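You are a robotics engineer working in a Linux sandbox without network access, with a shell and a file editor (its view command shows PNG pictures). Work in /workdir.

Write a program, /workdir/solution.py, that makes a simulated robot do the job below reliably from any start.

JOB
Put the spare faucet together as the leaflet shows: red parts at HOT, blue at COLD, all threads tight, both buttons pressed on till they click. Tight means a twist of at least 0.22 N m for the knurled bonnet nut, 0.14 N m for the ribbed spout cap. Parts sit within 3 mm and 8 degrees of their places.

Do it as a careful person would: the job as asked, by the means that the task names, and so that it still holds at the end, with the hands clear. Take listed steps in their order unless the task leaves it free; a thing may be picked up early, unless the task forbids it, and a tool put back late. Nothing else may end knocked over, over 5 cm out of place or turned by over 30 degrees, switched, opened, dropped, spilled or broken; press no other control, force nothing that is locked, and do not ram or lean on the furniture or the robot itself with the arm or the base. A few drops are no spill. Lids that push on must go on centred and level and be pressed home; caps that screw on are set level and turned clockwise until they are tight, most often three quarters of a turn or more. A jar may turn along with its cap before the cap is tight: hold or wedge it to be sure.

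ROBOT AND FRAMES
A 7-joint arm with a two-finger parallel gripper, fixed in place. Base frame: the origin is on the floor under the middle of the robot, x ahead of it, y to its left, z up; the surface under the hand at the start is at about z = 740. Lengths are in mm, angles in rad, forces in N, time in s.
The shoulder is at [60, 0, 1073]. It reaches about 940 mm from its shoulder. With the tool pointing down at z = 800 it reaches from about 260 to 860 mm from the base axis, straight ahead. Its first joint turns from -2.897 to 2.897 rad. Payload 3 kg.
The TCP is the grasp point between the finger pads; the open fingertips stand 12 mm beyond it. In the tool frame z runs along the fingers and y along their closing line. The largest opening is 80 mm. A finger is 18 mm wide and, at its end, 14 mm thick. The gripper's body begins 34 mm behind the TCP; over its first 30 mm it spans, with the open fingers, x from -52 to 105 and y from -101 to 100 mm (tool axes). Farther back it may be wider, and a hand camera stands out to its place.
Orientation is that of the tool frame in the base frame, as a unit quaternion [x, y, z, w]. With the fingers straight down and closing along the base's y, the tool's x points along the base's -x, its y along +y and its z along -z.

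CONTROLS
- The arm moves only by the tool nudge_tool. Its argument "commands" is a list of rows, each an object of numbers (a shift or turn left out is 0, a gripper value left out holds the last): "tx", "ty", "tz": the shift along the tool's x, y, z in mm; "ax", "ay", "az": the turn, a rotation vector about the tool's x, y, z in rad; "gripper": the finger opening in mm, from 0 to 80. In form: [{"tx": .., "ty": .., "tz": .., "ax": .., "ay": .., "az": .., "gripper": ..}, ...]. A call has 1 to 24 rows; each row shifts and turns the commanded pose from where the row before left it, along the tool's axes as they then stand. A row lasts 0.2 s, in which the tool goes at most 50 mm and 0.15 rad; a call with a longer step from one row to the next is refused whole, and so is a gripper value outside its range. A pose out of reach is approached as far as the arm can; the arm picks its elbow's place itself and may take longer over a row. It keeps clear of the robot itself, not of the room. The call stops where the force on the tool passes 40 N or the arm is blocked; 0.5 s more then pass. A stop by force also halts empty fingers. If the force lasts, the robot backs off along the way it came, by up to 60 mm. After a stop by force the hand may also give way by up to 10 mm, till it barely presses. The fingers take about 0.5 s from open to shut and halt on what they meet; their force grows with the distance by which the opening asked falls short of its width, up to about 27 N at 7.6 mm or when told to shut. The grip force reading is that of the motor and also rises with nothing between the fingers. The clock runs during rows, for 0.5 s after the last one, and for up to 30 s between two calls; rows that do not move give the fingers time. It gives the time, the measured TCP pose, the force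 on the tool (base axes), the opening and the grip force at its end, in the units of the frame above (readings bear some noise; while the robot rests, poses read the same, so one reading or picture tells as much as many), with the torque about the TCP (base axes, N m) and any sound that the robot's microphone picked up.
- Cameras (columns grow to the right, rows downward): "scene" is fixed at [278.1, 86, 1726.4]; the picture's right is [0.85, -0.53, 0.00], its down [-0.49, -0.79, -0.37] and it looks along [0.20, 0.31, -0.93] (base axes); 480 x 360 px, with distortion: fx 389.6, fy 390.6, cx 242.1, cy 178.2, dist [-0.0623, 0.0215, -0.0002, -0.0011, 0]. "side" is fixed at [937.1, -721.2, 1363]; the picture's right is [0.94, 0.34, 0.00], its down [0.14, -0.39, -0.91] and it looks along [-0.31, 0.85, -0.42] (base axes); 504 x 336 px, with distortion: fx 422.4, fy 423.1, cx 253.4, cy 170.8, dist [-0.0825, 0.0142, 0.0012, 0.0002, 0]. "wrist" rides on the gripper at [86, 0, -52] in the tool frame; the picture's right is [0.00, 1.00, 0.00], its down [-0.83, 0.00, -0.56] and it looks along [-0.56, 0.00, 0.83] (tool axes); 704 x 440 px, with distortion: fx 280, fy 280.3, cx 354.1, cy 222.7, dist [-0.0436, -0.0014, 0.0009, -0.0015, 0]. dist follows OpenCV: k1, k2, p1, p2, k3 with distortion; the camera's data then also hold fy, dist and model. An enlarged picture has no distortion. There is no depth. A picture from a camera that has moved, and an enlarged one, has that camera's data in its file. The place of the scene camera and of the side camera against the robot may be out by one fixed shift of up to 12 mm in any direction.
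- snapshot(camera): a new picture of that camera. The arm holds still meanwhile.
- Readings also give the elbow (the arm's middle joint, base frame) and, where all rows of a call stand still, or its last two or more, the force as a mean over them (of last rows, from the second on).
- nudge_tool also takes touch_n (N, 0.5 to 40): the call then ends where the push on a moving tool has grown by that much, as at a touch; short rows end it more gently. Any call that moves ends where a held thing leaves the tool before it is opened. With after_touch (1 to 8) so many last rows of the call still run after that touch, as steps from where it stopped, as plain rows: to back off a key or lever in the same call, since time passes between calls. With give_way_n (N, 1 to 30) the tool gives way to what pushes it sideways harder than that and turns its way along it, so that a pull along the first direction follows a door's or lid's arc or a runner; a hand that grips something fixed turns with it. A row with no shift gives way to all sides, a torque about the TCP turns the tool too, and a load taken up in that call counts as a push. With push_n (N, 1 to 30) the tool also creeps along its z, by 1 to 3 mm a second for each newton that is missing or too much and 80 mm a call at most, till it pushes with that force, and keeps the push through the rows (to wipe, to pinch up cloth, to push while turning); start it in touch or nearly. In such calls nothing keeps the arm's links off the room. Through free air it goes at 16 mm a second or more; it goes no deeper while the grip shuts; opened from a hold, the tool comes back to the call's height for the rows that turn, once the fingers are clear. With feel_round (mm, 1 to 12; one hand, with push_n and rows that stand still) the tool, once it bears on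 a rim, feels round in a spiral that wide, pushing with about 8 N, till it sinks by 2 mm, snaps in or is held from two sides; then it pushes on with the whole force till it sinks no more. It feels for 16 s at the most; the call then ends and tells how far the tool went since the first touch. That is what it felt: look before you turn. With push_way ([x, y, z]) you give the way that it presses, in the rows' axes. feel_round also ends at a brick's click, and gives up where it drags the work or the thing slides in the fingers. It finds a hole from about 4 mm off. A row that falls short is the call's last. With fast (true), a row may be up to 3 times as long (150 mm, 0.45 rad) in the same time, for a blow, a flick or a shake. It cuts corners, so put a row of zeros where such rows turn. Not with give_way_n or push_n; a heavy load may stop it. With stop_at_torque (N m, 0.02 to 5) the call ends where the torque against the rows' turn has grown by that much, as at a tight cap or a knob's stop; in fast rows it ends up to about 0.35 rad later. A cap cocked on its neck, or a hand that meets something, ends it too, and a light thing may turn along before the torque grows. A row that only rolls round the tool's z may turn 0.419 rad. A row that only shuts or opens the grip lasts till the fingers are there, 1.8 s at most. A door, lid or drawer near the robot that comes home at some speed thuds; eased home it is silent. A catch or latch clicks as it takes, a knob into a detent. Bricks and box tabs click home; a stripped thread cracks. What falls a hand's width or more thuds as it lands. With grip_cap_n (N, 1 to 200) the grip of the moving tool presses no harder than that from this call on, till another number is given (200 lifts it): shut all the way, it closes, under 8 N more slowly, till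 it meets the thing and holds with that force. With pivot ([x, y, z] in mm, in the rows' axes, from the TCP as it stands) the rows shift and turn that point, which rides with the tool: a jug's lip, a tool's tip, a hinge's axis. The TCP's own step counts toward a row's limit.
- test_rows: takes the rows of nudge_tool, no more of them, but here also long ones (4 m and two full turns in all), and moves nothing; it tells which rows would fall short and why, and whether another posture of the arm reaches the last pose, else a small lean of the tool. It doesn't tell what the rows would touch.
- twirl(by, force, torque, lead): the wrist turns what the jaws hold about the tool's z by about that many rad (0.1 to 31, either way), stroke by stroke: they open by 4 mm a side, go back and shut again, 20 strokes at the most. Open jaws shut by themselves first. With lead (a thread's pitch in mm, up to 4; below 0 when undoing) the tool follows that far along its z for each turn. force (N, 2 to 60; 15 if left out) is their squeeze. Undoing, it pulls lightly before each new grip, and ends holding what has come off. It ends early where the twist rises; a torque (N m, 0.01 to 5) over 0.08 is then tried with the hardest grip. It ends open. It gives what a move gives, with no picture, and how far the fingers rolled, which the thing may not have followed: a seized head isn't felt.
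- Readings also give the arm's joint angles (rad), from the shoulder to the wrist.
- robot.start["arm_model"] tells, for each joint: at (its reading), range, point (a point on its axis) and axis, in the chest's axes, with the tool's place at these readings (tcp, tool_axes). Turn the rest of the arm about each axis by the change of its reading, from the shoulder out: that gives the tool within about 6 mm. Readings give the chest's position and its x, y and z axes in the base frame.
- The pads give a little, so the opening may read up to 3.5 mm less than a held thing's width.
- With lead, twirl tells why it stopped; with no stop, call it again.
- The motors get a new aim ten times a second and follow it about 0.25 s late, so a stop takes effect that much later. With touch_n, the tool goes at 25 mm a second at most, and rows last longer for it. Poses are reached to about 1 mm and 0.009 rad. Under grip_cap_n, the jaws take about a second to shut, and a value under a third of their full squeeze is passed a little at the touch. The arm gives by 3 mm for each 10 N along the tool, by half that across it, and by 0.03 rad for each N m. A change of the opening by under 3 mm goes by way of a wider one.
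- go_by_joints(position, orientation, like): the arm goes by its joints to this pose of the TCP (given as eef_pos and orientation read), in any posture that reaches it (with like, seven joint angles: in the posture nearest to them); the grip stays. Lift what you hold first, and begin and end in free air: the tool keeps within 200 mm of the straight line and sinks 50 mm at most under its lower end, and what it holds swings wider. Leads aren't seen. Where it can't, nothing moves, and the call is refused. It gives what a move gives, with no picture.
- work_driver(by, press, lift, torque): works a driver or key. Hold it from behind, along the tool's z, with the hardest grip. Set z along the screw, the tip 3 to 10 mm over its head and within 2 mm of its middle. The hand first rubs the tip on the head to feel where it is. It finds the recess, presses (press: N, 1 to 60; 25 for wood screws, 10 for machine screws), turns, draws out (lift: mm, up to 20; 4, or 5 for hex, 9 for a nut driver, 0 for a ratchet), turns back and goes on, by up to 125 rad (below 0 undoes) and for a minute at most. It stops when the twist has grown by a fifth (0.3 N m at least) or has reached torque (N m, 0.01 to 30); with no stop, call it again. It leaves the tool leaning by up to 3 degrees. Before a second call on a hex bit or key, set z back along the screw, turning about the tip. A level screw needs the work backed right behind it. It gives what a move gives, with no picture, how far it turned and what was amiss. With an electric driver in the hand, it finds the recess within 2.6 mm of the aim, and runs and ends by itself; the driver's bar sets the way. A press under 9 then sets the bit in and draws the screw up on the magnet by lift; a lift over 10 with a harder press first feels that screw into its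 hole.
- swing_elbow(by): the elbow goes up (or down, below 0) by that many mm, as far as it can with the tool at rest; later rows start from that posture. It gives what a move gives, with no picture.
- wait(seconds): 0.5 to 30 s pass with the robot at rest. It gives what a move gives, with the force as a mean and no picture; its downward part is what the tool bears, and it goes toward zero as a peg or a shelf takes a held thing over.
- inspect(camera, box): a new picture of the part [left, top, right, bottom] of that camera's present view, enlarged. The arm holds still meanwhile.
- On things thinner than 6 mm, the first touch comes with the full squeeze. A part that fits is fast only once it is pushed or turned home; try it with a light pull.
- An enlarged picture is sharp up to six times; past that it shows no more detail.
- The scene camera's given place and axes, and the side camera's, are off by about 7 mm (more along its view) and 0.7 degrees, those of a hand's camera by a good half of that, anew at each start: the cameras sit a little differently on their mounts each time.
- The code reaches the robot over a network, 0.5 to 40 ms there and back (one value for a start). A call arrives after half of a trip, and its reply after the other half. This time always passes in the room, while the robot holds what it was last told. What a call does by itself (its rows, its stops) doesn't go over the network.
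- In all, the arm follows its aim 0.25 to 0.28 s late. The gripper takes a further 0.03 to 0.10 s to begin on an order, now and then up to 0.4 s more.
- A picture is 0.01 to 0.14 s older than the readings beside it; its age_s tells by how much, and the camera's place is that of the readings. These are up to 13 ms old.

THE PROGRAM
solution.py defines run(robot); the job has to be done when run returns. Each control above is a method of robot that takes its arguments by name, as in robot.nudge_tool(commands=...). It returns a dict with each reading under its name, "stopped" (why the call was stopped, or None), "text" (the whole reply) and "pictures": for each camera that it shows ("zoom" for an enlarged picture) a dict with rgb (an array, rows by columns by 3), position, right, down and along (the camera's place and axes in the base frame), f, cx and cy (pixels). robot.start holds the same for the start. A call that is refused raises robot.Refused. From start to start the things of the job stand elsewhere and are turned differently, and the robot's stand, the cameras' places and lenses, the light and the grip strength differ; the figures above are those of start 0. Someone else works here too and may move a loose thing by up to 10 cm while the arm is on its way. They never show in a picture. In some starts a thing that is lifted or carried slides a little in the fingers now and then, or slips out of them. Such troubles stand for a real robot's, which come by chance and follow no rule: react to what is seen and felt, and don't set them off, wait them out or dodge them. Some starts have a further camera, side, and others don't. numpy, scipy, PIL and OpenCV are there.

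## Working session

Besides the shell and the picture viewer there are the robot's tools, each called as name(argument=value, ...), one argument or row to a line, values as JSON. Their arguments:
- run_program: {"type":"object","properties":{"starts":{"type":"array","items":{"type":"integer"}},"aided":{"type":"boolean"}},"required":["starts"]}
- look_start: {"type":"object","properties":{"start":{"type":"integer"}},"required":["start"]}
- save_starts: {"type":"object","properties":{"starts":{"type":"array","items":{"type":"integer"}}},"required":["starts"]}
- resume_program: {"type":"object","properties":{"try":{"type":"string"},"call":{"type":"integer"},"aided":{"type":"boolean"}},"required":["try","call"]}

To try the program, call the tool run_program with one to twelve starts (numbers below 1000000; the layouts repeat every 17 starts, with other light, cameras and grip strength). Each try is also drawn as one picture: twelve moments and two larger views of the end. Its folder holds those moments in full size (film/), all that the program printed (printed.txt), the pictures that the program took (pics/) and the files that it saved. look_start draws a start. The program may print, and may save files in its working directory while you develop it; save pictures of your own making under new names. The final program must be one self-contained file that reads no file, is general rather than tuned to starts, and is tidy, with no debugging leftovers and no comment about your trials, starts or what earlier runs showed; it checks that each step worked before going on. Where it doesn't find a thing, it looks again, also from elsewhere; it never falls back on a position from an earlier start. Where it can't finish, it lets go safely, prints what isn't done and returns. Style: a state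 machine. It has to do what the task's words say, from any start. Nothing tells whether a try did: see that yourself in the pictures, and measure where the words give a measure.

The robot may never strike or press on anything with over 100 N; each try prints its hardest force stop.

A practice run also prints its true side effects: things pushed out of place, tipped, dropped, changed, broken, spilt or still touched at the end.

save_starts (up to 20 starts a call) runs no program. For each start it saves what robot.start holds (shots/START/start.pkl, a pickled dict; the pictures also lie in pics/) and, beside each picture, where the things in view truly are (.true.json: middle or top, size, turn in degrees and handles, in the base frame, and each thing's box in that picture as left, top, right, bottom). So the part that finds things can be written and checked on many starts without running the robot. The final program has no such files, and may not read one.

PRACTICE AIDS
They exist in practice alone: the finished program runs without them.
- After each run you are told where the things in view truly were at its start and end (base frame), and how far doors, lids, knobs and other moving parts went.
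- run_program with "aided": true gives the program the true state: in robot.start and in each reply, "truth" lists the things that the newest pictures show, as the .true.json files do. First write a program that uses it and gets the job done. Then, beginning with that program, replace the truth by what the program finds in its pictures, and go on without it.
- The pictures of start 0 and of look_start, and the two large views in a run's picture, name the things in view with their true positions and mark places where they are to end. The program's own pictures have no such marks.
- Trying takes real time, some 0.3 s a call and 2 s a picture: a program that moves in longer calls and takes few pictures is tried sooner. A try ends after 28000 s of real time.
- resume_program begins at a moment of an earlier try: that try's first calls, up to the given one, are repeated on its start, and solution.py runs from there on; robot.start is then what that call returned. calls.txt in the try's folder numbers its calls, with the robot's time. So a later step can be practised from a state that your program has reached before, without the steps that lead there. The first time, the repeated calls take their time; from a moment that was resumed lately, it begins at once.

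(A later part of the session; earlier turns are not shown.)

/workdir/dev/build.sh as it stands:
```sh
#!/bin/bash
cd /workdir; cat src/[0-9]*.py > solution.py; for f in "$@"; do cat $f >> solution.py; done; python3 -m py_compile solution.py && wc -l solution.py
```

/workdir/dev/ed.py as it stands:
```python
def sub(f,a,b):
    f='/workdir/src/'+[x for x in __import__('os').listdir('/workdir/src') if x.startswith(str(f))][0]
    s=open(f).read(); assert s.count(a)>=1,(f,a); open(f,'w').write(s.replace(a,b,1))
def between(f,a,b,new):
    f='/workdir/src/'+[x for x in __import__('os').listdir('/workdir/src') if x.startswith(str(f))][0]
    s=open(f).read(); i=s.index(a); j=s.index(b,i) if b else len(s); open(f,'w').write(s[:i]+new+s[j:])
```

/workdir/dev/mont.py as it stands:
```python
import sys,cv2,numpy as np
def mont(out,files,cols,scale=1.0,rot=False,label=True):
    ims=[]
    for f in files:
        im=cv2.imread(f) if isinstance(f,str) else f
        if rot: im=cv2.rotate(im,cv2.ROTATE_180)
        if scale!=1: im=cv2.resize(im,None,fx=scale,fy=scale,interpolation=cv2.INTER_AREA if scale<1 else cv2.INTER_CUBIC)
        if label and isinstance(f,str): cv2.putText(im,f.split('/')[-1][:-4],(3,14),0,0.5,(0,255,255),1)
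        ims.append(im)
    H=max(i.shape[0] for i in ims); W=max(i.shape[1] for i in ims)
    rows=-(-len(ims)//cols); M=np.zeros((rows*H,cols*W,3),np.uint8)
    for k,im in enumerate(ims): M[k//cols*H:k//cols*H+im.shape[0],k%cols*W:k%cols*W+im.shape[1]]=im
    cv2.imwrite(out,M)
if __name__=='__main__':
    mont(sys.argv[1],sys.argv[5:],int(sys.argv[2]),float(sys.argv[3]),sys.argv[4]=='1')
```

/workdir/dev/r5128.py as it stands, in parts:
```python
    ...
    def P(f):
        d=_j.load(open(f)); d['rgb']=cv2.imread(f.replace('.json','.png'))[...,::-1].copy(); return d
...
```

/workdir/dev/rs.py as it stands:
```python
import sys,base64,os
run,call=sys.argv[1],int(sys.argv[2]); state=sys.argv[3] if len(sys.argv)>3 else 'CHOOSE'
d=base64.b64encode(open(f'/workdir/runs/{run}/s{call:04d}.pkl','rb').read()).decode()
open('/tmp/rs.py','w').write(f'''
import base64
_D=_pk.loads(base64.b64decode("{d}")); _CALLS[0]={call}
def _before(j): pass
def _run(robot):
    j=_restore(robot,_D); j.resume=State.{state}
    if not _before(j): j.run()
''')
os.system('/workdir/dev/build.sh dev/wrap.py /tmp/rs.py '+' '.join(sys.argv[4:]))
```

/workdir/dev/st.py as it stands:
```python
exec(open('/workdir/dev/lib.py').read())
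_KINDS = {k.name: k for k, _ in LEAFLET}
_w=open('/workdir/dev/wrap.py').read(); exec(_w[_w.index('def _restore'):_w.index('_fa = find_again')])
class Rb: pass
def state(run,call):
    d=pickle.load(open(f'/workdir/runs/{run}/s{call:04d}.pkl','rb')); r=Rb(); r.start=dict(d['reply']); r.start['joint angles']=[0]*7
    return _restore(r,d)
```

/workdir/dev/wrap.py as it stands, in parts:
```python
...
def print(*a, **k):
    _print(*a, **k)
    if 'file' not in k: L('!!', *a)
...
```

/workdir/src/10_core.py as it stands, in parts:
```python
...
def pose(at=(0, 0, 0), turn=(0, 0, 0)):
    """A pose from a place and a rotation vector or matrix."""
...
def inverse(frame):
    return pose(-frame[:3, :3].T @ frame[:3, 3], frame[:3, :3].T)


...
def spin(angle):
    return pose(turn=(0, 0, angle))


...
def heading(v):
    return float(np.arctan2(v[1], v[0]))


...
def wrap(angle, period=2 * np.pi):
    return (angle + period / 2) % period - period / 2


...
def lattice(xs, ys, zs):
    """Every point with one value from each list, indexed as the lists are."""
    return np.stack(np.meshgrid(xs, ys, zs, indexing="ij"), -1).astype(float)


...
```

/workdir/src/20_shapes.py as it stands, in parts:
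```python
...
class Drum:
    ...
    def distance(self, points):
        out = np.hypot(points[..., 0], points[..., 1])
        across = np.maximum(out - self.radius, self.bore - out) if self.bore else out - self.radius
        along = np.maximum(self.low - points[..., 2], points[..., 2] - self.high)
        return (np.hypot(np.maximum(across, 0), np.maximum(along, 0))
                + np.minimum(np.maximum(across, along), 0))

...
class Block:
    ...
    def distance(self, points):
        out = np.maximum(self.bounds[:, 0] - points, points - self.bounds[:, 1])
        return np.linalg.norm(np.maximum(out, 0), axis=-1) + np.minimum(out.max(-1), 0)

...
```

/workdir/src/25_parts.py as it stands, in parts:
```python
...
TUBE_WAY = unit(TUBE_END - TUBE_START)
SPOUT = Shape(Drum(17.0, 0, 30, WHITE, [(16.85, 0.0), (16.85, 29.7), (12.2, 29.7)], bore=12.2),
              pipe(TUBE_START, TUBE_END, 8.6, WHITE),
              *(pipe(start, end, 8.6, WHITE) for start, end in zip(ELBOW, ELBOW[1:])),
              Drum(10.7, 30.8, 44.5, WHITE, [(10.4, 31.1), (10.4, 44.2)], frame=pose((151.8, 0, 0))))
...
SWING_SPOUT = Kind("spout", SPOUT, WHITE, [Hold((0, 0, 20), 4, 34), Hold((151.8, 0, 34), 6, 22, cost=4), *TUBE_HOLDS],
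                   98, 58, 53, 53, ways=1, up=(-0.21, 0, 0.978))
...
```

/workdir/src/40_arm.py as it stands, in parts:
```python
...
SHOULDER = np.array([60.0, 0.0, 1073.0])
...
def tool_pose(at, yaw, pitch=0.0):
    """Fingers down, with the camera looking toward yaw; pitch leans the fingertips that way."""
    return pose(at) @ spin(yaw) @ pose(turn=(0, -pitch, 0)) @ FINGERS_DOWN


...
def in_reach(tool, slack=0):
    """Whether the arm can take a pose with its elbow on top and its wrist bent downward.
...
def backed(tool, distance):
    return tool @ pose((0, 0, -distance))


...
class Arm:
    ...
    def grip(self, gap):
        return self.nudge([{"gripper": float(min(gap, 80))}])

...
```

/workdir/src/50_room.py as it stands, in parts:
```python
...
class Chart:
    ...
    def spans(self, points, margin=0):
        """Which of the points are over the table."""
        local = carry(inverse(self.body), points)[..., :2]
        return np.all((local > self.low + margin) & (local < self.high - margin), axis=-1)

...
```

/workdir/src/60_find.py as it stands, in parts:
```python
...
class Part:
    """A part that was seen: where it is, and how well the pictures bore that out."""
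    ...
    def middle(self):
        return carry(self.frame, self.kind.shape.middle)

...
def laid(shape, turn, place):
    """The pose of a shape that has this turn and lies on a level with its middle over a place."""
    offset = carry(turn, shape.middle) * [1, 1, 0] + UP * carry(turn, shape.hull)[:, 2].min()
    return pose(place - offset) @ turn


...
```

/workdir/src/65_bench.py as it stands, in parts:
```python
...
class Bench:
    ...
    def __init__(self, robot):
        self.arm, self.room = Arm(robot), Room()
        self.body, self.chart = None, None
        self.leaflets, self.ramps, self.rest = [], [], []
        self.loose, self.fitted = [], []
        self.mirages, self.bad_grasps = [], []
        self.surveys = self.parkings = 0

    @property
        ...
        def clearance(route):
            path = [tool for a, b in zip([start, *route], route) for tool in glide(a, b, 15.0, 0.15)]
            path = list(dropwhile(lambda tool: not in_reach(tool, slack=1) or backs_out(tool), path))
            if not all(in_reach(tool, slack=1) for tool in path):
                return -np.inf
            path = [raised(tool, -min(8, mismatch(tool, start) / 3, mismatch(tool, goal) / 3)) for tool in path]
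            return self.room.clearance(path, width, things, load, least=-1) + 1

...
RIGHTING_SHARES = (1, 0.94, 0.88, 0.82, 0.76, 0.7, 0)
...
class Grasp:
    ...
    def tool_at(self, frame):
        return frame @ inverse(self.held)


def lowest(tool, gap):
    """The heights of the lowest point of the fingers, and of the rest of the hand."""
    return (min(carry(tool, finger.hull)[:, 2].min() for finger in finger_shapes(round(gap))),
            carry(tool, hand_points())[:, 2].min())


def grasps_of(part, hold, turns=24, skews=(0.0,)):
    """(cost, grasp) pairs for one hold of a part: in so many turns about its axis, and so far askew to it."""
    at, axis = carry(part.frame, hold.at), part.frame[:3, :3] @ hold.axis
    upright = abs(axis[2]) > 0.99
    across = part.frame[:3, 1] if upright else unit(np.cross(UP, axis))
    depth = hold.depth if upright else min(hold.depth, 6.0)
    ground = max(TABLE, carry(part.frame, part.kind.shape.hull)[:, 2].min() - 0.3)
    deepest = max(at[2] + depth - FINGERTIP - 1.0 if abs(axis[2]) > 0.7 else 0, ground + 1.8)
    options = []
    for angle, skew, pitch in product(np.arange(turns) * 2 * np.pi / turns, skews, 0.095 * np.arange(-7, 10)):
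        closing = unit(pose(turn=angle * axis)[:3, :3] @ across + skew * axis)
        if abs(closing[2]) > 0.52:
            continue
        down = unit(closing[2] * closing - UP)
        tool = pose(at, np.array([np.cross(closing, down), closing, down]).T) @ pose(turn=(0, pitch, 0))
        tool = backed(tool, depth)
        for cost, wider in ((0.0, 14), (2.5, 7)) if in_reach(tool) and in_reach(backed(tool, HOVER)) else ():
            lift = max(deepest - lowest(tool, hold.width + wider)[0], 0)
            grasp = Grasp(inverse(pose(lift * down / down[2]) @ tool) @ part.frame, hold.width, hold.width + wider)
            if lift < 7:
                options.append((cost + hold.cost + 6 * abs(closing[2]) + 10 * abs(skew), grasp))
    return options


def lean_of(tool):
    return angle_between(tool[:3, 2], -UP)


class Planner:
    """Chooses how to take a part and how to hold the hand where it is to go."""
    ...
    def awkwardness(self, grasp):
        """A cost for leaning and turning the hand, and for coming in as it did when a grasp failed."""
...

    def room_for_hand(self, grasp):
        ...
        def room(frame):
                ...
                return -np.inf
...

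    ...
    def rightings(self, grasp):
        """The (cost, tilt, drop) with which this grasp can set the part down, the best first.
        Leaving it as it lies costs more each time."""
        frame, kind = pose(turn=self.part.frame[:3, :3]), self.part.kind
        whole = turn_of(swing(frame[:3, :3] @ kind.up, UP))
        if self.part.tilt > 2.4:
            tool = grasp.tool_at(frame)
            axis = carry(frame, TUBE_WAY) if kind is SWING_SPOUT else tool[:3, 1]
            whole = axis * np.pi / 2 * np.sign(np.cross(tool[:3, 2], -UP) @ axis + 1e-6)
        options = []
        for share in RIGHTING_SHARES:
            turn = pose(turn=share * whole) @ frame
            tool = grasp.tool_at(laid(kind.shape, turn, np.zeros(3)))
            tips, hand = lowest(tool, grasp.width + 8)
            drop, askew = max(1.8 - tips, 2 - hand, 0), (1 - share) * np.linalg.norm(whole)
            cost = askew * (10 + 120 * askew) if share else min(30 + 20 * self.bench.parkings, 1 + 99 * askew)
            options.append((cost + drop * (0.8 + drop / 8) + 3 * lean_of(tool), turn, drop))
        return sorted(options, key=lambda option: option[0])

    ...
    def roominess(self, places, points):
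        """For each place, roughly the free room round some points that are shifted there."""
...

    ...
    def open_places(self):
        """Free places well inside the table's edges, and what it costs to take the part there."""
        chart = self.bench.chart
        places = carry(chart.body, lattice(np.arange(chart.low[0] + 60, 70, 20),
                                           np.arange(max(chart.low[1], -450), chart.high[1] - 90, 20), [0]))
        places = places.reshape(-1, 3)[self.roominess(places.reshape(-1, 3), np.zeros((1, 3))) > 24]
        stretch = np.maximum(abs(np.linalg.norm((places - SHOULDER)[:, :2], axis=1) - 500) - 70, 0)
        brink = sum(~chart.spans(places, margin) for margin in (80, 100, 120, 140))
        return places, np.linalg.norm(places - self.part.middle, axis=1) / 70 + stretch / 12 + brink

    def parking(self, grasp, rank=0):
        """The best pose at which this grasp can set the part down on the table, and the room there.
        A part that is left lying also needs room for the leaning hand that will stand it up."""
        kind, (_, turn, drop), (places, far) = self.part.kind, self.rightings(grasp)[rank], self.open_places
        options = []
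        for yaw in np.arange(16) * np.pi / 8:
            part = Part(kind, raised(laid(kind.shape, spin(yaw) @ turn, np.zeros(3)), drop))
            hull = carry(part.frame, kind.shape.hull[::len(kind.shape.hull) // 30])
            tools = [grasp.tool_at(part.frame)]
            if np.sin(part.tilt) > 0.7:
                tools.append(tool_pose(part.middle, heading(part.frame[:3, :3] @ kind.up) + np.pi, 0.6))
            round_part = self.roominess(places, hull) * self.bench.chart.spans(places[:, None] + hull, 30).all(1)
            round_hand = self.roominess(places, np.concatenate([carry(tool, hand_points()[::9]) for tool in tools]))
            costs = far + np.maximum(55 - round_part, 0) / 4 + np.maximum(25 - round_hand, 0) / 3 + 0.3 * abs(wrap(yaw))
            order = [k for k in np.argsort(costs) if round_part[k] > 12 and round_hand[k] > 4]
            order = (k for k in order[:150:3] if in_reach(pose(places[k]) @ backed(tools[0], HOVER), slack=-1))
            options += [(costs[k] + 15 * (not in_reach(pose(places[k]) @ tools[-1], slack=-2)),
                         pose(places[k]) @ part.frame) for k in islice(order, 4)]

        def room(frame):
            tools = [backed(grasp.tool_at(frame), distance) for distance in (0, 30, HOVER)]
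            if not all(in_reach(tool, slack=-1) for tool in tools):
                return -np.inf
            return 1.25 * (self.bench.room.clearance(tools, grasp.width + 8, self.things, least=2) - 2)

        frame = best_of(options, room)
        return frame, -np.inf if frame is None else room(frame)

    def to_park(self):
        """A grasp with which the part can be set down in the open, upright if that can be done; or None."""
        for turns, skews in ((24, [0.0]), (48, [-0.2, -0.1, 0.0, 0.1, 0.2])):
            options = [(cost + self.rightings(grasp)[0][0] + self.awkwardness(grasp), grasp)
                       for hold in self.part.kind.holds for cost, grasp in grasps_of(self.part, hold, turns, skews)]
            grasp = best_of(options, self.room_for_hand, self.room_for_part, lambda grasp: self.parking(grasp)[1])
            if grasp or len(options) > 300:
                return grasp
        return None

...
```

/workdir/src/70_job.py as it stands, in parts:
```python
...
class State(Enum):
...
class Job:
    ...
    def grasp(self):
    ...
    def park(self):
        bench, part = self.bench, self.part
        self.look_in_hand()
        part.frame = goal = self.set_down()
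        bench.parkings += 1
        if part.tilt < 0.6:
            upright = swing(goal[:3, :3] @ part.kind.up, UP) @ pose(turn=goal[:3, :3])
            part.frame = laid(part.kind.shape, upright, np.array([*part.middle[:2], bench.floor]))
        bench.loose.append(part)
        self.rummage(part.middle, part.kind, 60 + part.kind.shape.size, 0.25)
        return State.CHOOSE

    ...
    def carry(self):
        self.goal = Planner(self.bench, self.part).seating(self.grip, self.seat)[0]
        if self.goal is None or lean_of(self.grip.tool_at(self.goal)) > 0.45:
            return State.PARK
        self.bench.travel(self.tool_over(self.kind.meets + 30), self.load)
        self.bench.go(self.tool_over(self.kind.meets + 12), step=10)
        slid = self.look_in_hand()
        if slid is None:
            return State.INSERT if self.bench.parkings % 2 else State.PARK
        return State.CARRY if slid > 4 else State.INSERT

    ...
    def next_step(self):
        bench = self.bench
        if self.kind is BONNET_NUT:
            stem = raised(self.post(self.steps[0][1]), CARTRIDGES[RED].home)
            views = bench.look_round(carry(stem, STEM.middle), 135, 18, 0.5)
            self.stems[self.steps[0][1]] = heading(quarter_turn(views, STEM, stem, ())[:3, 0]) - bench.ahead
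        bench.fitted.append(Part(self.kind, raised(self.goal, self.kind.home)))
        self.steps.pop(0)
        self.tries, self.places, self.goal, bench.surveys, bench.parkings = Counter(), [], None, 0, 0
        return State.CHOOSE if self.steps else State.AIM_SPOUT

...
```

```bash
cd /workdir && cat > /tmp/e.py <<'E'
exec(open('dev/ed.py').read())
sub(65,'''        for turns, skews in ((24, [0.0]), (48, [-0.2, -0.1, 0.0, 0.1, 0.2])):''','''        for turns, skews in ((96 if self.part.kind is SWING_SPOUT else 24, [0.0]), (48, [-0.2, -0.1, 0.0, 0.1, 0.2])):''')
sub(65,'''        """Free places well inside the table's edges, and what it costs to take the part there."""''','''        """Free places on the table, and what it costs to take the part there."""''')
sub(65,'''        brink = sum(~chart.spans(places, margin) for margin in (80, 100, 120, 140))
        return places, np.linalg.norm(places - self.part.middle, axis=1) / 70 + stretch / 12 + brink
''','''        return places, np.linalg.norm(places - self.part.middle, axis=1) / 70 + stretch / 12
''')
sub(65,'''            round_part = self.roominess(places, hull) * self.bench.chart.spans(places[:, None] + hull, 30).all(1)
''','''            brink = [~self.bench.chart.spans(places[:, None] + hull, margin).all(1) for margin in (30, 65, 85, 105, 125)]
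            round_part = self.roominess(places, hull) * ~brink[0]
''')
sub(65,'''            costs = far + np.maximum(55 - round_part, 0) / 4 + np.maximum(25 - round_hand, 0) / 3 + 0.3 * abs(wrap(yaw))
''','''            costs = (far + sum(brink) + 0.3 * abs(wrap(yaw))
                     + np.maximum(55 - round_part, 0) / 4 + np.maximum(25 - round_hand, 0) / 3)
''')
E
python3 /tmp/e.py; cat > dev/right.py <<'E'
_rg = Planner.rightings; _MODE=[0]
def _rightings(self, grasp):
    if not _MODE[0]: return _rg(self, grasp)
    frame, kind = pose(turn=self.part.frame[:3, :3]), self.part.kind
    turn = pose(turn=_MODE[0]*carry(frame, TUBE_WAY)) @ frame
    tool = grasp.tool_at(laid(kind.shape, turn, np.zeros(3)))
    tips, hand = lowest(tool, grasp.width + 8); drop = max(1.8 - tips, 2 - hand, 0)
    return [(drop+3*lean_of(tool)+50*(grasp.width!=18), turn, drop)]*7
Planner.rightings = _rightings
Planner.to_fit = lambda s, seat: None
def _before(j):
    def once(mode):
        _MODE[0]=mode; s=State.PLAN; t0=j.part.tilt; a=j.part.middle.copy()
        for _ in range(20):
            try:
                if s is State.PARK:
                    r=Planner(j.bench,j.part).rightings(j.grip)[0]; info=f'held {j.grip.held[:3,3]} w{j.grip.width} drop {r[2]:.1f} tilt {Part(j.part.kind,r[1]).tilt:.2f}'
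                s=getattr(j,s.name.lower())()
            except Exception as e: print('trouble',s,e); s=State.RECOVER; info=''
            if s is State.PLAN: break
        print(f'mode {mode} tilt {t0:.2f} -> {j.part.tilt:.2f}',info,'at',carry(inverse(j.bench.body),j.part.middle))
    sign=1; n=0
    while n<_COUNT:
        n+=1
        if j.part.tilt<0.6: sign=-sign; once(sign*1.0); j.bench.parkings=1
        else: j.bench.parkings=max(j.bench.parkings,1); once(0)
    return True
_COUNT=12
E
python3 dev/rs.py 038_start5128 63 PLAN dev/right.py; awk 'length>120' src/*.py
```

```text
2588 solution.py
            brink = [~self.bench.chart.spans(places[:, None] + hull, margin).all(1) for margin in (30, 65, 85, 105, 125)]
```

resume_program(
  try="038_start5128",
  call=720,
)

```text
start 5128: the program ran to its end; ended at 2173 s after 353 calls; force stops 0; side effects: none; picture: runs/039_start5128/film.png
truly, at the start (base frame, mm): rubber seat middle [71.0, 617.0, 745.0], turned -55.0 degrees; red cartridge middle [243.0, 364.0, 763.0], turned 149.0 degrees; chrome bell middle [313.0, 826.0, 757.0], turned 31.0 degrees; acrylic knob middle [214.0, 780.0, 751.0], turned -176.0 degrees; rubber seat middle [604.0, 381.0, 745.0], turned 26.0 degrees; blue cartridge middle [46.0, 572.0, 763.0], turned 75.0 degrees; chrome bell middle [424.0, 215.0, 757.0], turned -67.0 degrees; acrylic knob middle [525.0, 457.0, 751.0], turned 4.0 degrees; brass diverter middle [427.0, 409.0, 755.0], turned -85.0 degrees; nylon ring middle [171.0, 457.0, 744.0], turned -140.0 degrees; swing spout middle [168.0, 595.0, 754.0], turned -157.0 degrees; knurled bonnet nut middle [451.0, 694.0, 747.0], turned 106.0 degrees; red button middle [98.0, 651.0, 747.0],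 turned 103.0 degrees; knurled bonnet nut middle [309.0, 408.0, 747.0], turned -93.0 degrees; blue button middle [639.0, 449.0, 747.0], turned 137.0 degrees; ribbed spout cap middle [505.0, 345.0, 751.0], turned 142.0 degrees
truly, at the end (base frame, mm): chrome bell middle [465.0, 540.0, 801.0], turned 122.0 degrees; acrylic knob middle [321.0, 683.0, 829.0], turned 134.0 degrees; chrome bell middle [321.0, 684.0, 801.0], turned -22.0 degrees; acrylic knob middle [464.0, 540.0, 829.0], turned -47.0 degrees; nylon ring middle [393.0, 611.0, 788.0], turned -155.0 degrees; swing spout middle [588.0, 491.0, 761.0], turned 115.0 degrees; red button middle [321.0, 683.0, 841.0], turned 88.0 degrees; blue button middle [464.0, 540.0, 841.0], turned 152.0 degrees; ribbed spout cap middle [505.0, 345.0, 751.0], turned 142.0 degrees; pump cover middle [682.0, 322.0, 778.0], turned -45.0 degrees; impeller cap middle [569.0, 265.0, 745.0], turned -45.0 degrees; spare faucet leaflet middle [552.0, 820.0, 873.0], turned -46.0 degrees; thrust ring middle [520.0, 209.0, 745.0], turned -45.0 degrees; pump impeller middle [615.0, 205.0, 750.0], turned -45.0 degrees; wooden spout rest middle [268.0, 539.0, 760.0], turned 46.0 degrees; drain valve middle [834.0, 283.0, 757.0], turned -45.0 degrees
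mode 0 tilt 1.57 -> 0.00 held [-66.3    7.32  12.05] w18 drop 3.8 tilt 0.47 at [-204.32 -191.47   19.87]
mode -1.0 tilt 0.00 -> 1.56 held [-64.13   3.09  21.81] w18 drop 0.0 tilt 0.99 at [-220.35  167.22   13.6 ]
mode 0 tilt 1.56 -> 1.56 held [-66.66   8.02   0.85] w18 drop 0.0 tilt 1.56 at [-251.21  189.46   13.59]
mode 0 tilt 1.56 -> 0.00 held [-65.05   7.29  16.  ] w18 drop 9.2 tilt 0.47 at [-125.81 -152.15   19.64]
mode 1.0 tilt 0.00 -> 0.00 held [-129.85   -2.05   15.98] w18 drop 8.1 tilt 0.99 at [-203.8   124.79   19.95]
mode -1.0 tilt 0.00 -> 1.56 held [-65.34   3.56  17.03] w18 drop 0.0 tilt 0.99 at [-251.86  187.99   13.52]
mode 0 tilt 1.56 -> 1.56 held [-65.89   8.18   1.44] w18 drop 0.0 tilt 1.56 at [-230.84  190.34   13.6 ]
mode 0 tilt 1.56 -> 1.56 held [-66.01   8.14   0.55] w18 drop 0.0 tilt 1.56 at [-250.88  189.92   13.49]
mode 0 tilt 1.56 -> 1.68 held [96.77 -7.71 18.72] w18 drop 12.4 tilt 0.47 at [-329.48  236.87    8.62]
mode 0 tilt 1.68 -> 1.57 held [49.84  8.44 -3.65] w18 drop 0.0 tilt 1.68 at [-168.73  208.71   13.69]
mode 0 tilt 1.57 -> 1.56 held [97.94  7.37 11.39] w18 drop 6.9 tilt 0.47 at [  22.25 -270.36   13.77]
mode 0 tilt 1.56 -> 0.00 held [66.2   7.47 11.94] w18 drop 3.6 tilt 0.47 at [  52.51 -223.11   19.91]
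real 921s cpu 497s pics 107 MB 221
```

```bash
cd /workdir && cat > /tmp/t2.py <<'E'
exec(open('dev/lib.py').read())
g=lattice(np.arange(-20,170,1.),np.arange(-18,18.1,1),np.arange(-1,70,1.)).reshape(-1,3)
ins=(SPOUT.distance(g)<=0)&(np.hypot(g[:,0],g[:,1])>12.2)
com=g[ins].mean(0); print(com,ins.sum(), 'tube axis z there',14.5+(com[0]-16)*TUBE_WAY[2]/TUBE_WAY[0])
a=np.linspace(0,2*np.pi,360)
H=np.concatenate([SPOUT.hull,np.stack([17*np.cos(a),17*np.sin(a),0*a],1),np.stack([151.8+10.7*np.cos(a),10.7*np.sin(a),30.8+0*a],1)])
for roll in np.arange(0,3.2,0.1):
    best=min((((com-H)@(np.array([np.sin(p),np.cos(p)*np.sin(roll),np.cos(p)*np.cos(roll)]))).max(),p) for p in np.arange(-.5,.5,.002))
    print(f'{roll:.1f} h{best[0]:.2f} p{best[1]:.2f}',end=' | ')
E
python3 /tmp/t2.py
```

```text
[69.96  0.   32.02] 52015 tube axis z there 33.4808021508628
0.0 h20.39 p-0.21 | 0.1 h20.61 p-0.21 | 0.2 h21.10 p-0.21 | 0.3 h21.67 p-0.21 | 0.4 h22.18 p-0.20 | 0.5 h22.59 p-0.20 | 0.6 h22.71 p-0.19 | 0.7 h22.76 p-0.18 | 0.8 h22.51 p-0.17 | 0.9 h22.07 p-0.16 | 1.0 h21.45 p-0.14 | 1.1 h20.66 p-0.13 | 1.2 h19.57 p-0.11 | 1.3 h18.35 p-0.09 | 1.4 h16.97 p-0.08 | 1.5 h15.34 p-0.06 | 1.6 h14.26 p-0.04 | 1.7 h14.63 p-0.03 | 1.8 h15.12 p-0.01 | 1.9 h15.99 p0.01 | 2.0 h16.71 p0.03 | 2.1 h17.19 p0.05 | 2.2 h17.56 p0.07 | 2.3 h18.06 p0.10 | 2.4 h18.37 p0.12 | 2.5 h18.56 p0.14 | 2.6 h18.51 p0.16 | 2.7 h18.32 p0.18 | 2.8 h18.05 p0.19 | 2.9 h17.81 p0.21 | 3.0 h17.68 p0.22 | 3.1 h17.55 p0.23 | 
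```

```bash
cd /workdir && cat > /tmp/e.py <<'E'
exec(open('dev/ed.py').read())
sub(65,'''            brink = [~self.bench.chart.spans(places[:, None] + hull, margin).all(1) for margin in (30, 65, 85, 105, 125)]
''','''            brink = [~self.bench.chart.spans(places[:, None] + hull, margin).all(1) for margin in range(30, 130, 15)]
''')
sub(65,'''                tools.append(tool_pose(part.middle, heading(part.frame[:3, :3] @ kind.up) + np.pi, 0.6))
''','''                leaning = tool_pose(part.middle, heading(part.frame[:3, :3] @ kind.up) + np.pi, 0.6)
                tools.append(leaning @ spin(np.pi / 2 if kind is SWING_SPOUT else 0))
''')
sub(65,"min(30 + 20 * self.bench.parkings, 1 + 99 * askew)","min(30 + 16 * self.bench.parkings ** 0.5, 1 + 99 * askew)")
E
python3 /tmp/e.py; grep -n "def leaning\|leaning" src/*.py | cut -c1-140; ls runs/039_start5128/s*.pkl | xargs -n1 basename | tr '\n' ' '; grep -n "^PLAN" runs/039_start5128/log.txt | tr '\n' ' '; awk 'length>120' src/*.py
```

```text
src/60_find.py:287:def leaning(views, part, floor, others):
src/60_find.py:306:        tilted = leaning(views, best, floor, others)
src/65_bench.py:271:        """A cost for leaning and turning the hand, and for coming in as it did when a grasp failed."""
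src/65_bench.py:370:        A part that is left lying also needs room for the leaning hand that will stand it up."""
src/65_bench.py:378:                leaning = tool_pose(part.middle, heading(part.frame[:3, :3] @ kind.up) + np.pi, 0.6)
src/65_bench.py:379:                tools.append(leaning @ spin(np.pi / 2 if kind is SWING_SPOUT else 0))
s0063.pkl s0085.pkl s0092.pkl s0114.pkl s0121.pkl s0144.pkl s0150.pkl s0174.pkl s0182.pkl s0205.pkl s0212.pkl s0232.pkl s0239.pkl s0265.pkl s0272.pkl s0296.pkl s0303.pkl s0327.pkl s0332.pkl s0353.pkl s0361.pkl s0383.pkl s0389.pkl s0410.pkl 1:PLAN spout call63 46:PLAN spout call92 92:PLAN spout call121 138:PLAN spout call150 187:PLAN spout call182 233:PLAN spout call212 277:PLAN spout call239 327:PLAN spout call272 375:PLAN spout call303 422:PLAN spout call332 468:PLAN spout call361 513:PLAN spout call389 
```

```bash
cd /workdir && sed -i '378,379s/leaning/raiser/' src/65_bench.py && cat > /tmp/t3.py <<'E'
exec(open('dev/st.py').read())
import sys
from multiprocessing import Pool
def sim(a):
    run,call=a; out=[]
    j=state(run,call); b=j.bench; p=j.part; B=inverse(b.body)
    for k in range(6):
        b.parkings=k; P=Planner(b,p); t0=time.process_time(); g=P.to_park()
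        if g is None: out.append('none'); break
        r=P.rightings(g)[0]; f,room=P.parking(g)
        hull=carry(B@f,SPOUT.hull)
        out.append(f'{run} {call} k{k} from {carry(B,p.middle)[:2]} up{(B[:3,:3]@p.frame[:3,:3]@p.kind.up)[:2]} w{g.width} cost{r[0]:.0f} drop{r[2]:.1f} tilt{Part(p.kind,f).tilt:.2f} -> {hull.min(0)[:2]} {hull.max(0)[:2]} up{(B[:3,:3]@f[:3,:3]@p.kind.up)[:2]} cpu{time.process_time()-t0:.0f}')
        p.frame=f; j.arm.aim=backed(g.tool_at(f),70)
        if p.tilt<0.6: break
    return '\n'.join(out)
with Pool(4) as pool:
    for s in pool.map(sim,[('038_start5128',34),('038_start5128',63),('039_start5128',121),('039_start5128',239),('039_start5128',332),('039_start5128',361),('031_start113',583)]): print(s)
E
nproc; python3 /tmp/t3.py
```

```text
2
038_start5128 34 k0 from [-266.09  184.02] up[0.95 0.31] w18 cost30 drop0.0 tilt1.56 -> [-237.34 -279.35] [-186.61  -94.79] up[ 1.   -0.08] cpu11
038_start5128 34 k1 from [-210. -190.] up[ 1.   -0.08] w18 cost38 drop3.7 tilt0.47 -> [-214.05 -284.93] [-168.92 -100.08] up[-0.45  0.04] cpu13
038_start5128 63 k0 from [-190.21 -128.18] up[-0.05 -1.  ] w18 cost30 drop0.0 tilt1.57 -> [-234.38 -279.79] [-189.61  -95.03] up[ 1.   -0.05] cpu10
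038_start5128 63 k1 from [-210. -190.] up[ 1.   -0.05] w18 cost38 drop3.9 tilt0.47 -> [-231.59 -284.81] [-188.06  -99.89] up[-0.45  0.02] cpu12
039_start5128 121 k0 from [-220.35  167.22] up[0.99 0.14] w18 cost30 drop0.0 tilt1.56 -> [-278.45   99.71] [-222.29  281.73] up[0.99 0.14] cpu9
039_start5128 121 k1 from [-250.  190.] up[0.99 0.14] w18 cost46 drop0.0 tilt1.56 -> [-278.45   99.71] [-222.29  281.73] up[0.99 0.14] cpu11
039_start5128 121 k2 from [-250.  190.] up[0.99 0.14] w18 cost53 drop0.0 tilt1.56 -> [-278.45   99.71] [-222.29  281.73] up[0.99 0.14] cpu11
039_start5128 121 k3 from [-250.  190.] up[0.99 0.14] w18 cost37 drop3.2 tilt0.47 -> [-166.5  -244.03] [-96.03 -62.59] up[-0.44  0.11] cpu11
039_start5128 239 k0 from [-251.86  187.99] up[ 1.   -0.07] w18 cost30 drop0.0 tilt1.56 -> [-272.27  100.71] [-190.37  278.83] up[0.95 0.32] cpu9
039_start5128 239 k1 from [-230.  190.] up[0.95 0.32] w18 cost46 drop0.0 tilt1.56 -> [-272.27  100.71] [-190.37  278.83] up[0.95 0.32] cpu13
039_start5128 239 k2 from [-230.  190.] up[0.95 0.32] w18 cost53 drop0.0 tilt1.56 -> [-272.27  100.71] [-190.37  278.83] up[0.95 0.32] cpu13
039_start5128 239 k3 from [-230.  190.] up[0.95 0.32] w18 cost58 drop0.0 tilt1.56 -> [-272.27  100.71] [-190.37  278.83] up[0.95 0.32] cpu14
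039_start5128 239 k4 from [-230.  190.] up[0.95 0.32] w18 cost48 drop8.1 tilt0.47 -> [ -51.58 -300.71] [ 119.99 -200.88] up[-0.2 -0.4] cpu14
039_start5128 332 k0 from [-329.48  236.87] up[ 0.8  -0.59] w18 cost31 drop0.0 tilt1.68 -> [-236.45  129.25] [-111.88  292.42] up[ 0.8  -0.59] cpu15
039_start5128 332 k1 from [-170.  210.] up[ 0.8  -0.59] w18 cost46 drop0.0 tilt1.68 -> [-236.45  129.25] [-111.88  292.42] up[ 0.8  -0.59] cpu14
039_start5128 332 k2 from [-170.  210.] up[ 0.8  -0.59] w18 cost39 drop1.8 tilt0.50 -> [ -40.86 -278.57] [ 138.78 -210.24] up[-0.11 -0.47] cpu14
039_start5128 361 k0 from [-168.73  208.71] up[ 0.76 -0.65] w18 cost30 drop0.0 tilt1.57 -> [ -39.33 -291.98] [ 138.88 -210.58] up[0.31 0.95] cpu13
039_start5128 361 k1 from [  50. -250.] up[0.31 0.95] w18 cost46 drop0.0 tilt1.57 -> [ -39.33 -291.98] [ 138.88 -210.58] up[0.31 0.95] cpu10
039_start5128 361 k2 from [  50. -250.] up[0.31 0.95] w18 cost38 drop3.9 tilt0.47 -> [ -37.68 -287.18] [ 135.96 -200.99] up[-0.14 -0.43] cpu10
031_start113 583 k0 from [-171.05  145.49] up[0.18 0.98] w18 cost30 drop0.0 tilt1.55 -> [-282.92   80.34] [-217.33  259.65] up[0.98 0.21] cpu11
031_start113 583 k1 from [-250.  170.] up[0.98 0.21] w18 cost33 drop0.6 tilt0.46 -> [-221.37 -284.62] [-161.58 -101.21] up[-0.44  0.08] cpu11
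```

```bash
cd /workdir && python3 - <<'E'
s=open('dev/right.py').read()
a=s.index('    sign=1; n=0')
s=s[:a]+'''    sign=1; n=0; flips=0
    while n<_COUNT:
        n+=1
        if j.part.tilt<0.6: sign=-sign; once(sign*1.1); j.bench.parkings=1; flips=2 if n<6 else 0
        elif flips and j.part.tilt<2.4:
            flips-=1; f=pose(turn=j.part.frame[:3,:3])
            once(max((-1.15,1.15),key=lambda a:Part(j.part.kind,pose(turn=a*carry(f,TUBE_WAY))@f).tilt)); j.bench.parkings=1
        else: flips=0; j.bench.parkings=max(j.bench.parkings,1); once(0)
    return True
_COUNT=14
'''
open('dev/right.py','w').write(s)
E
python3 dev/rs.py 038_start5128 63 PLAN dev/right.py; awk 'length>120' src/*.py
```

```text
2592 solution.py
```

resume_program(
  try="038_start5128",
  call=720,
)

```text
start 5128: the program ran to its end; ended at 2246 s after 410 calls; force stops 0; side effects: none; picture: runs/040_start5128/film.png
truly, at the start (base frame, mm): rubber seat middle [71.0, 617.0, 745.0], turned -55.0 degrees; red cartridge middle [243.0, 364.0, 763.0], turned 149.0 degrees; chrome bell middle [313.0, 826.0, 757.0], turned 31.0 degrees; acrylic knob middle [214.0, 780.0, 751.0], turned -176.0 degrees; rubber seat middle [604.0, 381.0, 745.0], turned 26.0 degrees; blue cartridge middle [46.0, 572.0, 763.0], turned 75.0 degrees; chrome bell middle [424.0, 215.0, 757.0], turned -67.0 degrees; acrylic knob middle [525.0, 457.0, 751.0], turned 4.0 degrees; brass diverter middle [427.0, 409.0, 755.0], turned -85.0 degrees; nylon ring middle [171.0, 457.0, 744.0], turned -140.0 degrees; swing spout middle [168.0, 595.0, 754.0], turned -157.0 degrees; knurled bonnet nut middle [451.0, 694.0, 747.0], turned 106.0 degrees; red button middle [98.0, 651.0,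 747.0], turned 103.0 degrees; knurled bonnet nut middle [309.0, 408.0, 747.0], turned -93.0 degrees; blue button middle [639.0, 449.0, 747.0], turned 137.0 degrees; ribbed spout cap middle [505.0, 345.0, 751.0], turned 142.0 degrees
truly, at the end (base frame, mm): chrome bell middle [465.0, 540.0, 801.0], turned 122.0 degrees; acrylic knob middle [321.0, 683.0, 829.0], turned 134.0 degrees; chrome bell middle [321.0, 684.0, 801.0], turned -22.0 degrees; acrylic knob middle [464.0, 540.0, 829.0], turned -47.0 degrees; brass diverter middle [392.0, 612.0, 823.0], turned -71.0 degrees; nylon ring middle [393.0, 611.0, 788.0], turned -155.0 degrees; swing spout middle [170.0, 628.0, 754.0], turned 3.0 degrees; red button middle [321.0, 683.0, 841.0], turned 88.0 degrees; blue button middle [464.0, 540.0, 841.0], turned 152.0 degrees; ribbed spout cap middle [505.0, 345.0, 751.0], turned 142.0 degrees; wooden spout rest middle [273.0, 542.0, 760.0], turned 43.0 degrees; spare faucet leaflet middle [552.0, 820.0, 873.0], turned -46.0 degrees
mode 0 tilt 1.57 -> 0.00 held [-66.37   7.31  12.07] w18 drop 4.0 tilt 0.47 at [-205.07 -191.35   19.84]
trouble State.GRASP the spout has slipped out of the fingers
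mode -1.1 tilt 0.00 -> 1.56  at [-251.39 -202.7    13.59]
mode 1.15 tilt 1.56 -> 1.56 held [86.41  7.5  49.52] w18 drop 43.3 tilt 2.70 at [-185.8  -121.79   13.95]
mode -1.15 tilt 1.56 -> 3.12 held [65.85 -8.36  4.72] w18 drop 13.7 tilt 2.70 at [-193.53  -92.73   17.7 ]
mode 0 tilt 3.12 -> 1.75 held [47.63 -4.57 -7.71] w18 drop 0.7 tilt 2.03 at [-247.14  170.96   13.95]
mode 0 tilt 1.75 -> 1.56 held [-65.64   8.18  -3.4 ] w18 drop 0.0 tilt 1.75 at [-273.28  189.18   13.68]
mode 0 tilt 1.56 -> 0.05 held [-66.42   7.14  12.18] w18 drop 3.1 tilt 0.47 at [-247.11  149.09   19.83]
mode 1.1 tilt 0.05 -> 1.56 held [115.16   3.24  64.6 ] w18 drop 1.9 tilt 1.04 at [-186.54  124.7    13.59]
mode 0 tilt 1.56 -> 1.56 held [ 78.09   7.99 -20.49] w18 drop 0.0 tilt 1.56 at [-250.51  189.45   13.46]
mode 0 tilt 1.56 -> 1.56 held [81.43  8.11  0.13] w18 drop 0.0 tilt 1.56 at [-249.99  189.53   13.72]
mode 0 tilt 1.56 -> 1.56 held [65.82  8.25  7.4 ] w18 drop 0.0 tilt 1.56 at [-250.3   190.41   13.44]
mode 0 tilt 1.56 -> 1.57 held [65.82  8.34  6.41] w18 drop 0.0 tilt 1.56 at [-230.78  190.67   13.21]
mode 0 tilt 1.57 -> 1.56 held [66.16  7.99  6.82] w18 drop 0.0 tilt 1.57 at [-189.92  190.22   13.75]
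trouble State.GRASP the spout has slipped out of the fingers
mode 0 tilt 1.56 -> 1.74  at [-144.46  169.53   13.95]
real 945s cpu 488s pics 124 MB 212
```

```bash
cd /workdir && grep -n "parkings" src/*.py | cut -c1-170; cat > /tmp/e.py <<'E'
exec(open('dev/ed.py').read())
sub(65,'''        self.mirages, self.bad_grasps = [], []
        self.surveys = self.parkings = 0
''','''        self.mirages, self.bad_grasps, self.parkings = [], [], []
        self.surveys = 0
''')
sub(65,"""            cost = askew * (10 + 120 * askew) if share else min(30 + 16 * self.bench.parkings ** 0.5, 1 + 99 * askew)
""","""            cost = askew * (10 + 120 * askew) if share else min(delay, 1 + 99 * askew)
""")
sub(65,"""        options = []
        for share in RIGHTING_SHARES:""","""        options, delay = [], 30 + 16 * np.sqrt(len(self.bench.parkings))
        for share in RIGHTING_SHARES:""")
sub(65,'''        """Free places on the table, and what it costs to take the part there."""''','''        """Free places on the table, and what it costs to take the part there; more where that has not helped before."""''')
sub(65,'''        return places, np.linalg.norm(places - self.part.middle, axis=1) / 70 + stretch / 12
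''','''        tried = sum(np.linalg.norm(places - place, axis=1) < 100 for place in self.bench.parkings[:-1])
        return places, np.linalg.norm(places - self.part.middle, axis=1) / 70 + stretch / 12 + 8 * tried
''')
sub(70,"bench.parkings += 1","bench.parkings.append(part.middle)")
sub(70,"self.bench.parkings % 2","len(self.bench.parkings) % 2")
sub(70,"bench.parkings = Counter(), [], None, 0, 0","bench.parkings = Counter(), [], None, 0, []")
E
python3 /tmp/e.py; awk 'length>120' src/*.py; sed -i 's/b.parkings=k; //; s/p.frame=f; j.arm/p.frame=f; b.parkings.append(p.middle); j.arm/' /tmp/t3.py; grep -n "^PLAN" runs/040_start5128/log.txt | tr '\n' ' '; sed -n '/^PLAN spout call4[34]/,$p' runs/040_start5128/log.txt | grep -A14 "^APPROACH" | tail -16 | cut -c1-200
```

```text
src/65_bench.py:18:        self.surveys = self.parkings = 0
src/65_bench.py:339:            cost = askew * (10 + 120 * askew) if share else min(30 + 16 * self.bench.parkings ** 0.5, 1 + 99 * askew)
src/70_job.py:327:        bench.parkings += 1
src/70_job.py:345:            return State.INSERT if self.bench.parkings % 2 else State.PARK
src/70_job.py:514:        self.tries, self.places, self.goal, bench.surveys, bench.parkings = Counter(), [], None, 0, 0
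1:PLAN spout call63 47:PLAN spout call93 91:PLAN spout call119 134:PLAN spout call146 180:PLAN spout call176 231:PLAN spout call211 281:PLAN spout call244 327:PLAN spout call273 372:PLAN spout call302 418:PLAN spout call331 463:PLAN spout call359 507:PLAN spout call386 554:PLAN spout call416 599:PLAN spout call444 APPROACH spout call444
    t2183 n24  p[191.0, 588.2, 924.4] e[-3.07  0.48  0.85] j3 -0.1 w[ 0.   0.8 -0.7] yaw1.98 lean0.00 F[0.1, -0.8, 0.2] Mz-0.06 g32.2/0.1  
    t2185 n6  p[118.4, 630.7, 826.7] e[0.24 1.95 0.84] j3 -0.1 w[ 0.   0.7 -0.5] yaw1.98 lean0.00 F[-0.5, -0.9, -0.6] Mz0.04 g32.2/0.0  
    t2186 n4  p[118.1, 629.5, 781.6] e[-0.06  0.75  0.03] j3 -0.0 w[ 0.   0.6 -0.5] yaw1.98 lean0.00 F[-0.2, 0.0, 0.2] Mz0.0 g32.2/0.0  
  pic 117 by look_at
GRASP spout call448
    t2188 n7 {'touch_n': 5} p[119.1, 627.8, 755.5] e[ 0.94 -0.95 -0.69] j3 -0.0 w[ 0.   0.5 -0.5] yaw1.98 lean0.00 F[0.2, -0.4, 0.0] Mz0.02 g32.2/0.1  
    t2189 n1  p[117.6, 628.4, 755.6] e[-0.56 -0.35 -0.59] j3 -0.0 w[ 0.   0.5 -0.5] yaw1.98 lean0.00 F[0.1, 0.5, -0.5] Mz0.01 g32.2/0.1  
    t2190 n1  p[117.8, 628.2, 756.8] e[-0.36 -0.55  0.61] j3 -0.0 w[ 0.   0.5 -0.5] yaw1.99 lean0.00 F[0.5, -0.2, 0.2] Mz0.0 g32.2/0.1  
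    t2191 n1  p[118.7, 628.7, 756.7] e[ 0.54 -0.05  0.51] j3 -0.0 w[ 0.   0.5 -0.5] yaw1.99 lean0.00 F[0.2, -0.1, -0.3] Mz0.0 g32.2/0.1  
    t2192 n1  p[118.6, 628.7, 756.7] e[ 0.44 -0.05  0.51] j3 -0.0 w[ 0.   0.5 -0.5] yaw1.99 lean0.00 F[-0.6, 0.0, 0.1] Mz0.02 g16.1/24.2  
  pic 118 by look_at
    t2193 n4  p[119.4, 628.3, 826.8] e[ 1.24 -0.45  0.61] j3 -0.0 w[ 0.   0.7 -0.5] yaw1.99 lean0.00 F[-0.1, -0.5, -0.1] Mz0.0 g0.1/16.9  
!! trouble State.GRASP the spout has slipped out of the fingers
RECOVER spout call455
```

```bash
cd /workdir && sed -i "s/for s in pool.map(sim,.*/for s in pool.map(sim,[('039_start5128',121),('039_start5128',239),('040_start5128',302),('040_start5128',359),('031_start113',583),('019_start11',613)]): print(s)/; s/Pool(4)/Pool(2)/" /tmp/t3.py; python3 /tmp/t3.py 2>&1 | tail -30
```

```text
039_start5128 121 k0 from [-220.35  167.22] up[0.99 0.14] w18 cost30 drop0.0 tilt1.56 -> [-278.45   99.71] [-222.29  281.73] up[0.99 0.14] cpu8
039_start5128 121 k1 from [-250.  190.] up[0.99 0.14] w18 cost46 drop0.0 tilt1.56 -> [-278.45   99.71] [-222.29  281.73] up[0.99 0.14] cpu9
039_start5128 121 k2 from [-250.  190.] up[0.99 0.14] w18 cost53 drop0.0 tilt1.56 -> [-278.45   99.71] [-222.29  281.73] up[0.99 0.14] cpu9
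039_start5128 121 k3 from [-250.  190.] up[0.99 0.14] w18 cost37 drop3.2 tilt0.47 -> [-166.5  -244.03] [-96.03 -62.59] up[-0.44  0.11] cpu9
039_start5128 239 k0 from [-251.86  187.99] up[ 1.   -0.07] w18 cost30 drop0.0 tilt1.56 -> [-272.27  100.71] [-190.37  278.83] up[0.95 0.32] cpu8
039_start5128 239 k1 from [-230.  190.] up[0.95 0.32] w18 cost46 drop0.0 tilt1.56 -> [-272.27  100.71] [-190.37  278.83] up[0.95 0.32] cpu11
039_start5128 239 k2 from [-230.  190.] up[0.95 0.32] w18 cost53 drop0.0 tilt1.56 -> [-272.27  100.71] [-190.37  278.83] up[0.95 0.32] cpu11
039_start5128 239 k3 from [-230.  190.] up[0.95 0.32] w18 cost58 drop0.0 tilt1.56 -> [-236.44  100.51] [-187.52  285.14] up[ 1.   -0.07] cpu12
039_start5128 239 k4 from [-210.  190.] up[ 1.   -0.07] w18 cost37 drop3.3 tilt0.47 -> [ -71.58 -320.71] [  99.99 -220.88] up[-0.2 -0.4] cpu9
040_start5128 302 k0 from [-186.54  124.7 ] up[-0.54  0.84] w18 cost31 drop0.0 tilt1.56 -> [-285.57   94.73] [-218.24  277.52] up[0.98 0.18] cpu28
040_start5128 302 k1 from [-250.  190.] up[0.98 0.18] w18 cost34 drop1.3 tilt0.47 -> [-277.87   52.6 ] [-153.65  206.73] up[ 0.37 -0.26] cpu8
040_start5128 359 k0 from [-249.99  189.53] up[ 0.97 -0.23] w18 cost30 drop0.0 tilt1.56 -> [-283.96   94.67] [-219.88  277.95] up[0.99 0.16] cpu8
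040_start5128 359 k1 from [-250.  190.] up[0.99 0.16] w18 cost46 drop0.0 tilt1.56 -> [-283.96   94.67] [-219.88  277.95] up[0.99 0.16] cpu9
040_start5128 359 k2 from [-250.  190.] up[0.99 0.16] w18 cost53 drop0.0 tilt1.56 -> [-283.96   94.67] [-219.88  277.95] up[0.99 0.16] cpu9
040_start5128 359 k3 from [-250.  190.] up[0.99 0.16] w18 cost58 drop0.0 tilt1.56 -> [-283.96   94.67] [-219.88  277.95] up[0.99 0.16] cpu9
040_start5128 359 k4 from [-250.  190.] up[0.99 0.16] w18 cost51 drop9.3 tilt0.47 -> [-93.   99.8] [-18.52 277.66] up[ 0.44 -0.1 ] cpu9
031_start113 583 k0 from [-171.05  145.49] up[0.18 0.98] w18 cost30 drop0.0 tilt1.55 -> [-282.92   80.34] [-217.33  259.65] up[0.98 0.21] cpu9
031_start113 583 k1 from [-250.  170.] up[0.98 0.21] w18 cost33 drop0.6 tilt0.46 -> [-221.37 -284.62] [-161.58 -101.21] up[-0.44  0.08] cpu9
019_start11 613 k0 from [-170.87  145.17] up[0.18 0.98] w18 cost30 drop0.0 tilt1.55 -> [-282.79   80.33] [-217.42  259.66] up[0.98 0.21] cpu9
019_start11 613 k1 from [-250.  170.] up[0.98 0.21] w18 cost33 drop0.8 tilt0.47 -> [-221.5  -284.61] [-161.45 -101.24] up[-0.44  0.08] cpu9
```

```bash
cd /workdir && cat > /tmp/t4.py <<'E'
exec(open('dev/st.py').read())
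j=state('040_start5128',359); b=j.bench; p=j.part; B=inverse(b.body)
P=Planner(b,p); g=P.to_park()
_b=best_of
def best_of(o,*c):
    for cost,f in sorted(o,key=lambda x:x[0])[::2][:24]:
        q=Part(p.kind,f); r=tool_pose(q.middle, heading(f[:3, :3] @ p.kind.up) + np.pi, 0.6); r2=tool_pose(q.middle, heading(f[:3, :3] @ p.kind.up) + np.pi, 0.45)
        print(f'{cost:.1f}',carry(B,q.middle)[:2],(B[:3,:3]@f[:3,:3]@p.kind.up)[:2],f'{c[0](f):.1f}',[int(in_reach(x@spin(s*np.pi/2),-2)) for x in (r,r2) for s in (1,-1)])
    return _b(o,*c)
P.parking(g); print(carry(B,SHOULDER),[carry(B,f[:3,3]) for s,f in b.rest])
best_of=_b
b.parkings=[np.zeros(3)]*20
opts=[(cost+P.rightings(g)[0][0]+P.awkwardness(g),hi,g) for hi,h in enumerate(p.kind.holds) for cost,g in grasps_of(p,h,96,[0.0])]
opts.sort(key=lambda o:o[0])
for c,hi,g in opts[:60]:
    rh=P.room_for_hand(g); t=g.tool_at(p.frame)
    if rh>0 or hi>1: print(f'{c:.0f}',hi,g.opening,f'rh {rh:.1f} drop {P.rightings(g)[0][2]:.1f} lean{lean_of(t):.2f} park{P.parking(g)[1]:.1f}', b.room.clearance([t],g.opening,P.things))
E
python3 /tmp/t4.py 2>&1 | tail -45
```

```text
16.2 [-250.  190.] [0.99 0.16] 10.0 [1, 0, 1, 0]
19.6 [-190.  190.] [ 0.97 -0.23] 10.0 [1, 0, 1, 0]
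21.8 [-110.  210.] [ 0.16 -0.99] 0.4 [1, 0, 1, 0]
37.0 [-170.  170.] [-0.81  0.59] 7.6 [0, 1, 0, 1]
42.0 [-170.  210.] [-0.59 -0.81] 2.3 [0, 0, 0, 0]
[-667.54 -196.28  333.33] [array([-138.62,   39.56,    0.  ])]
```

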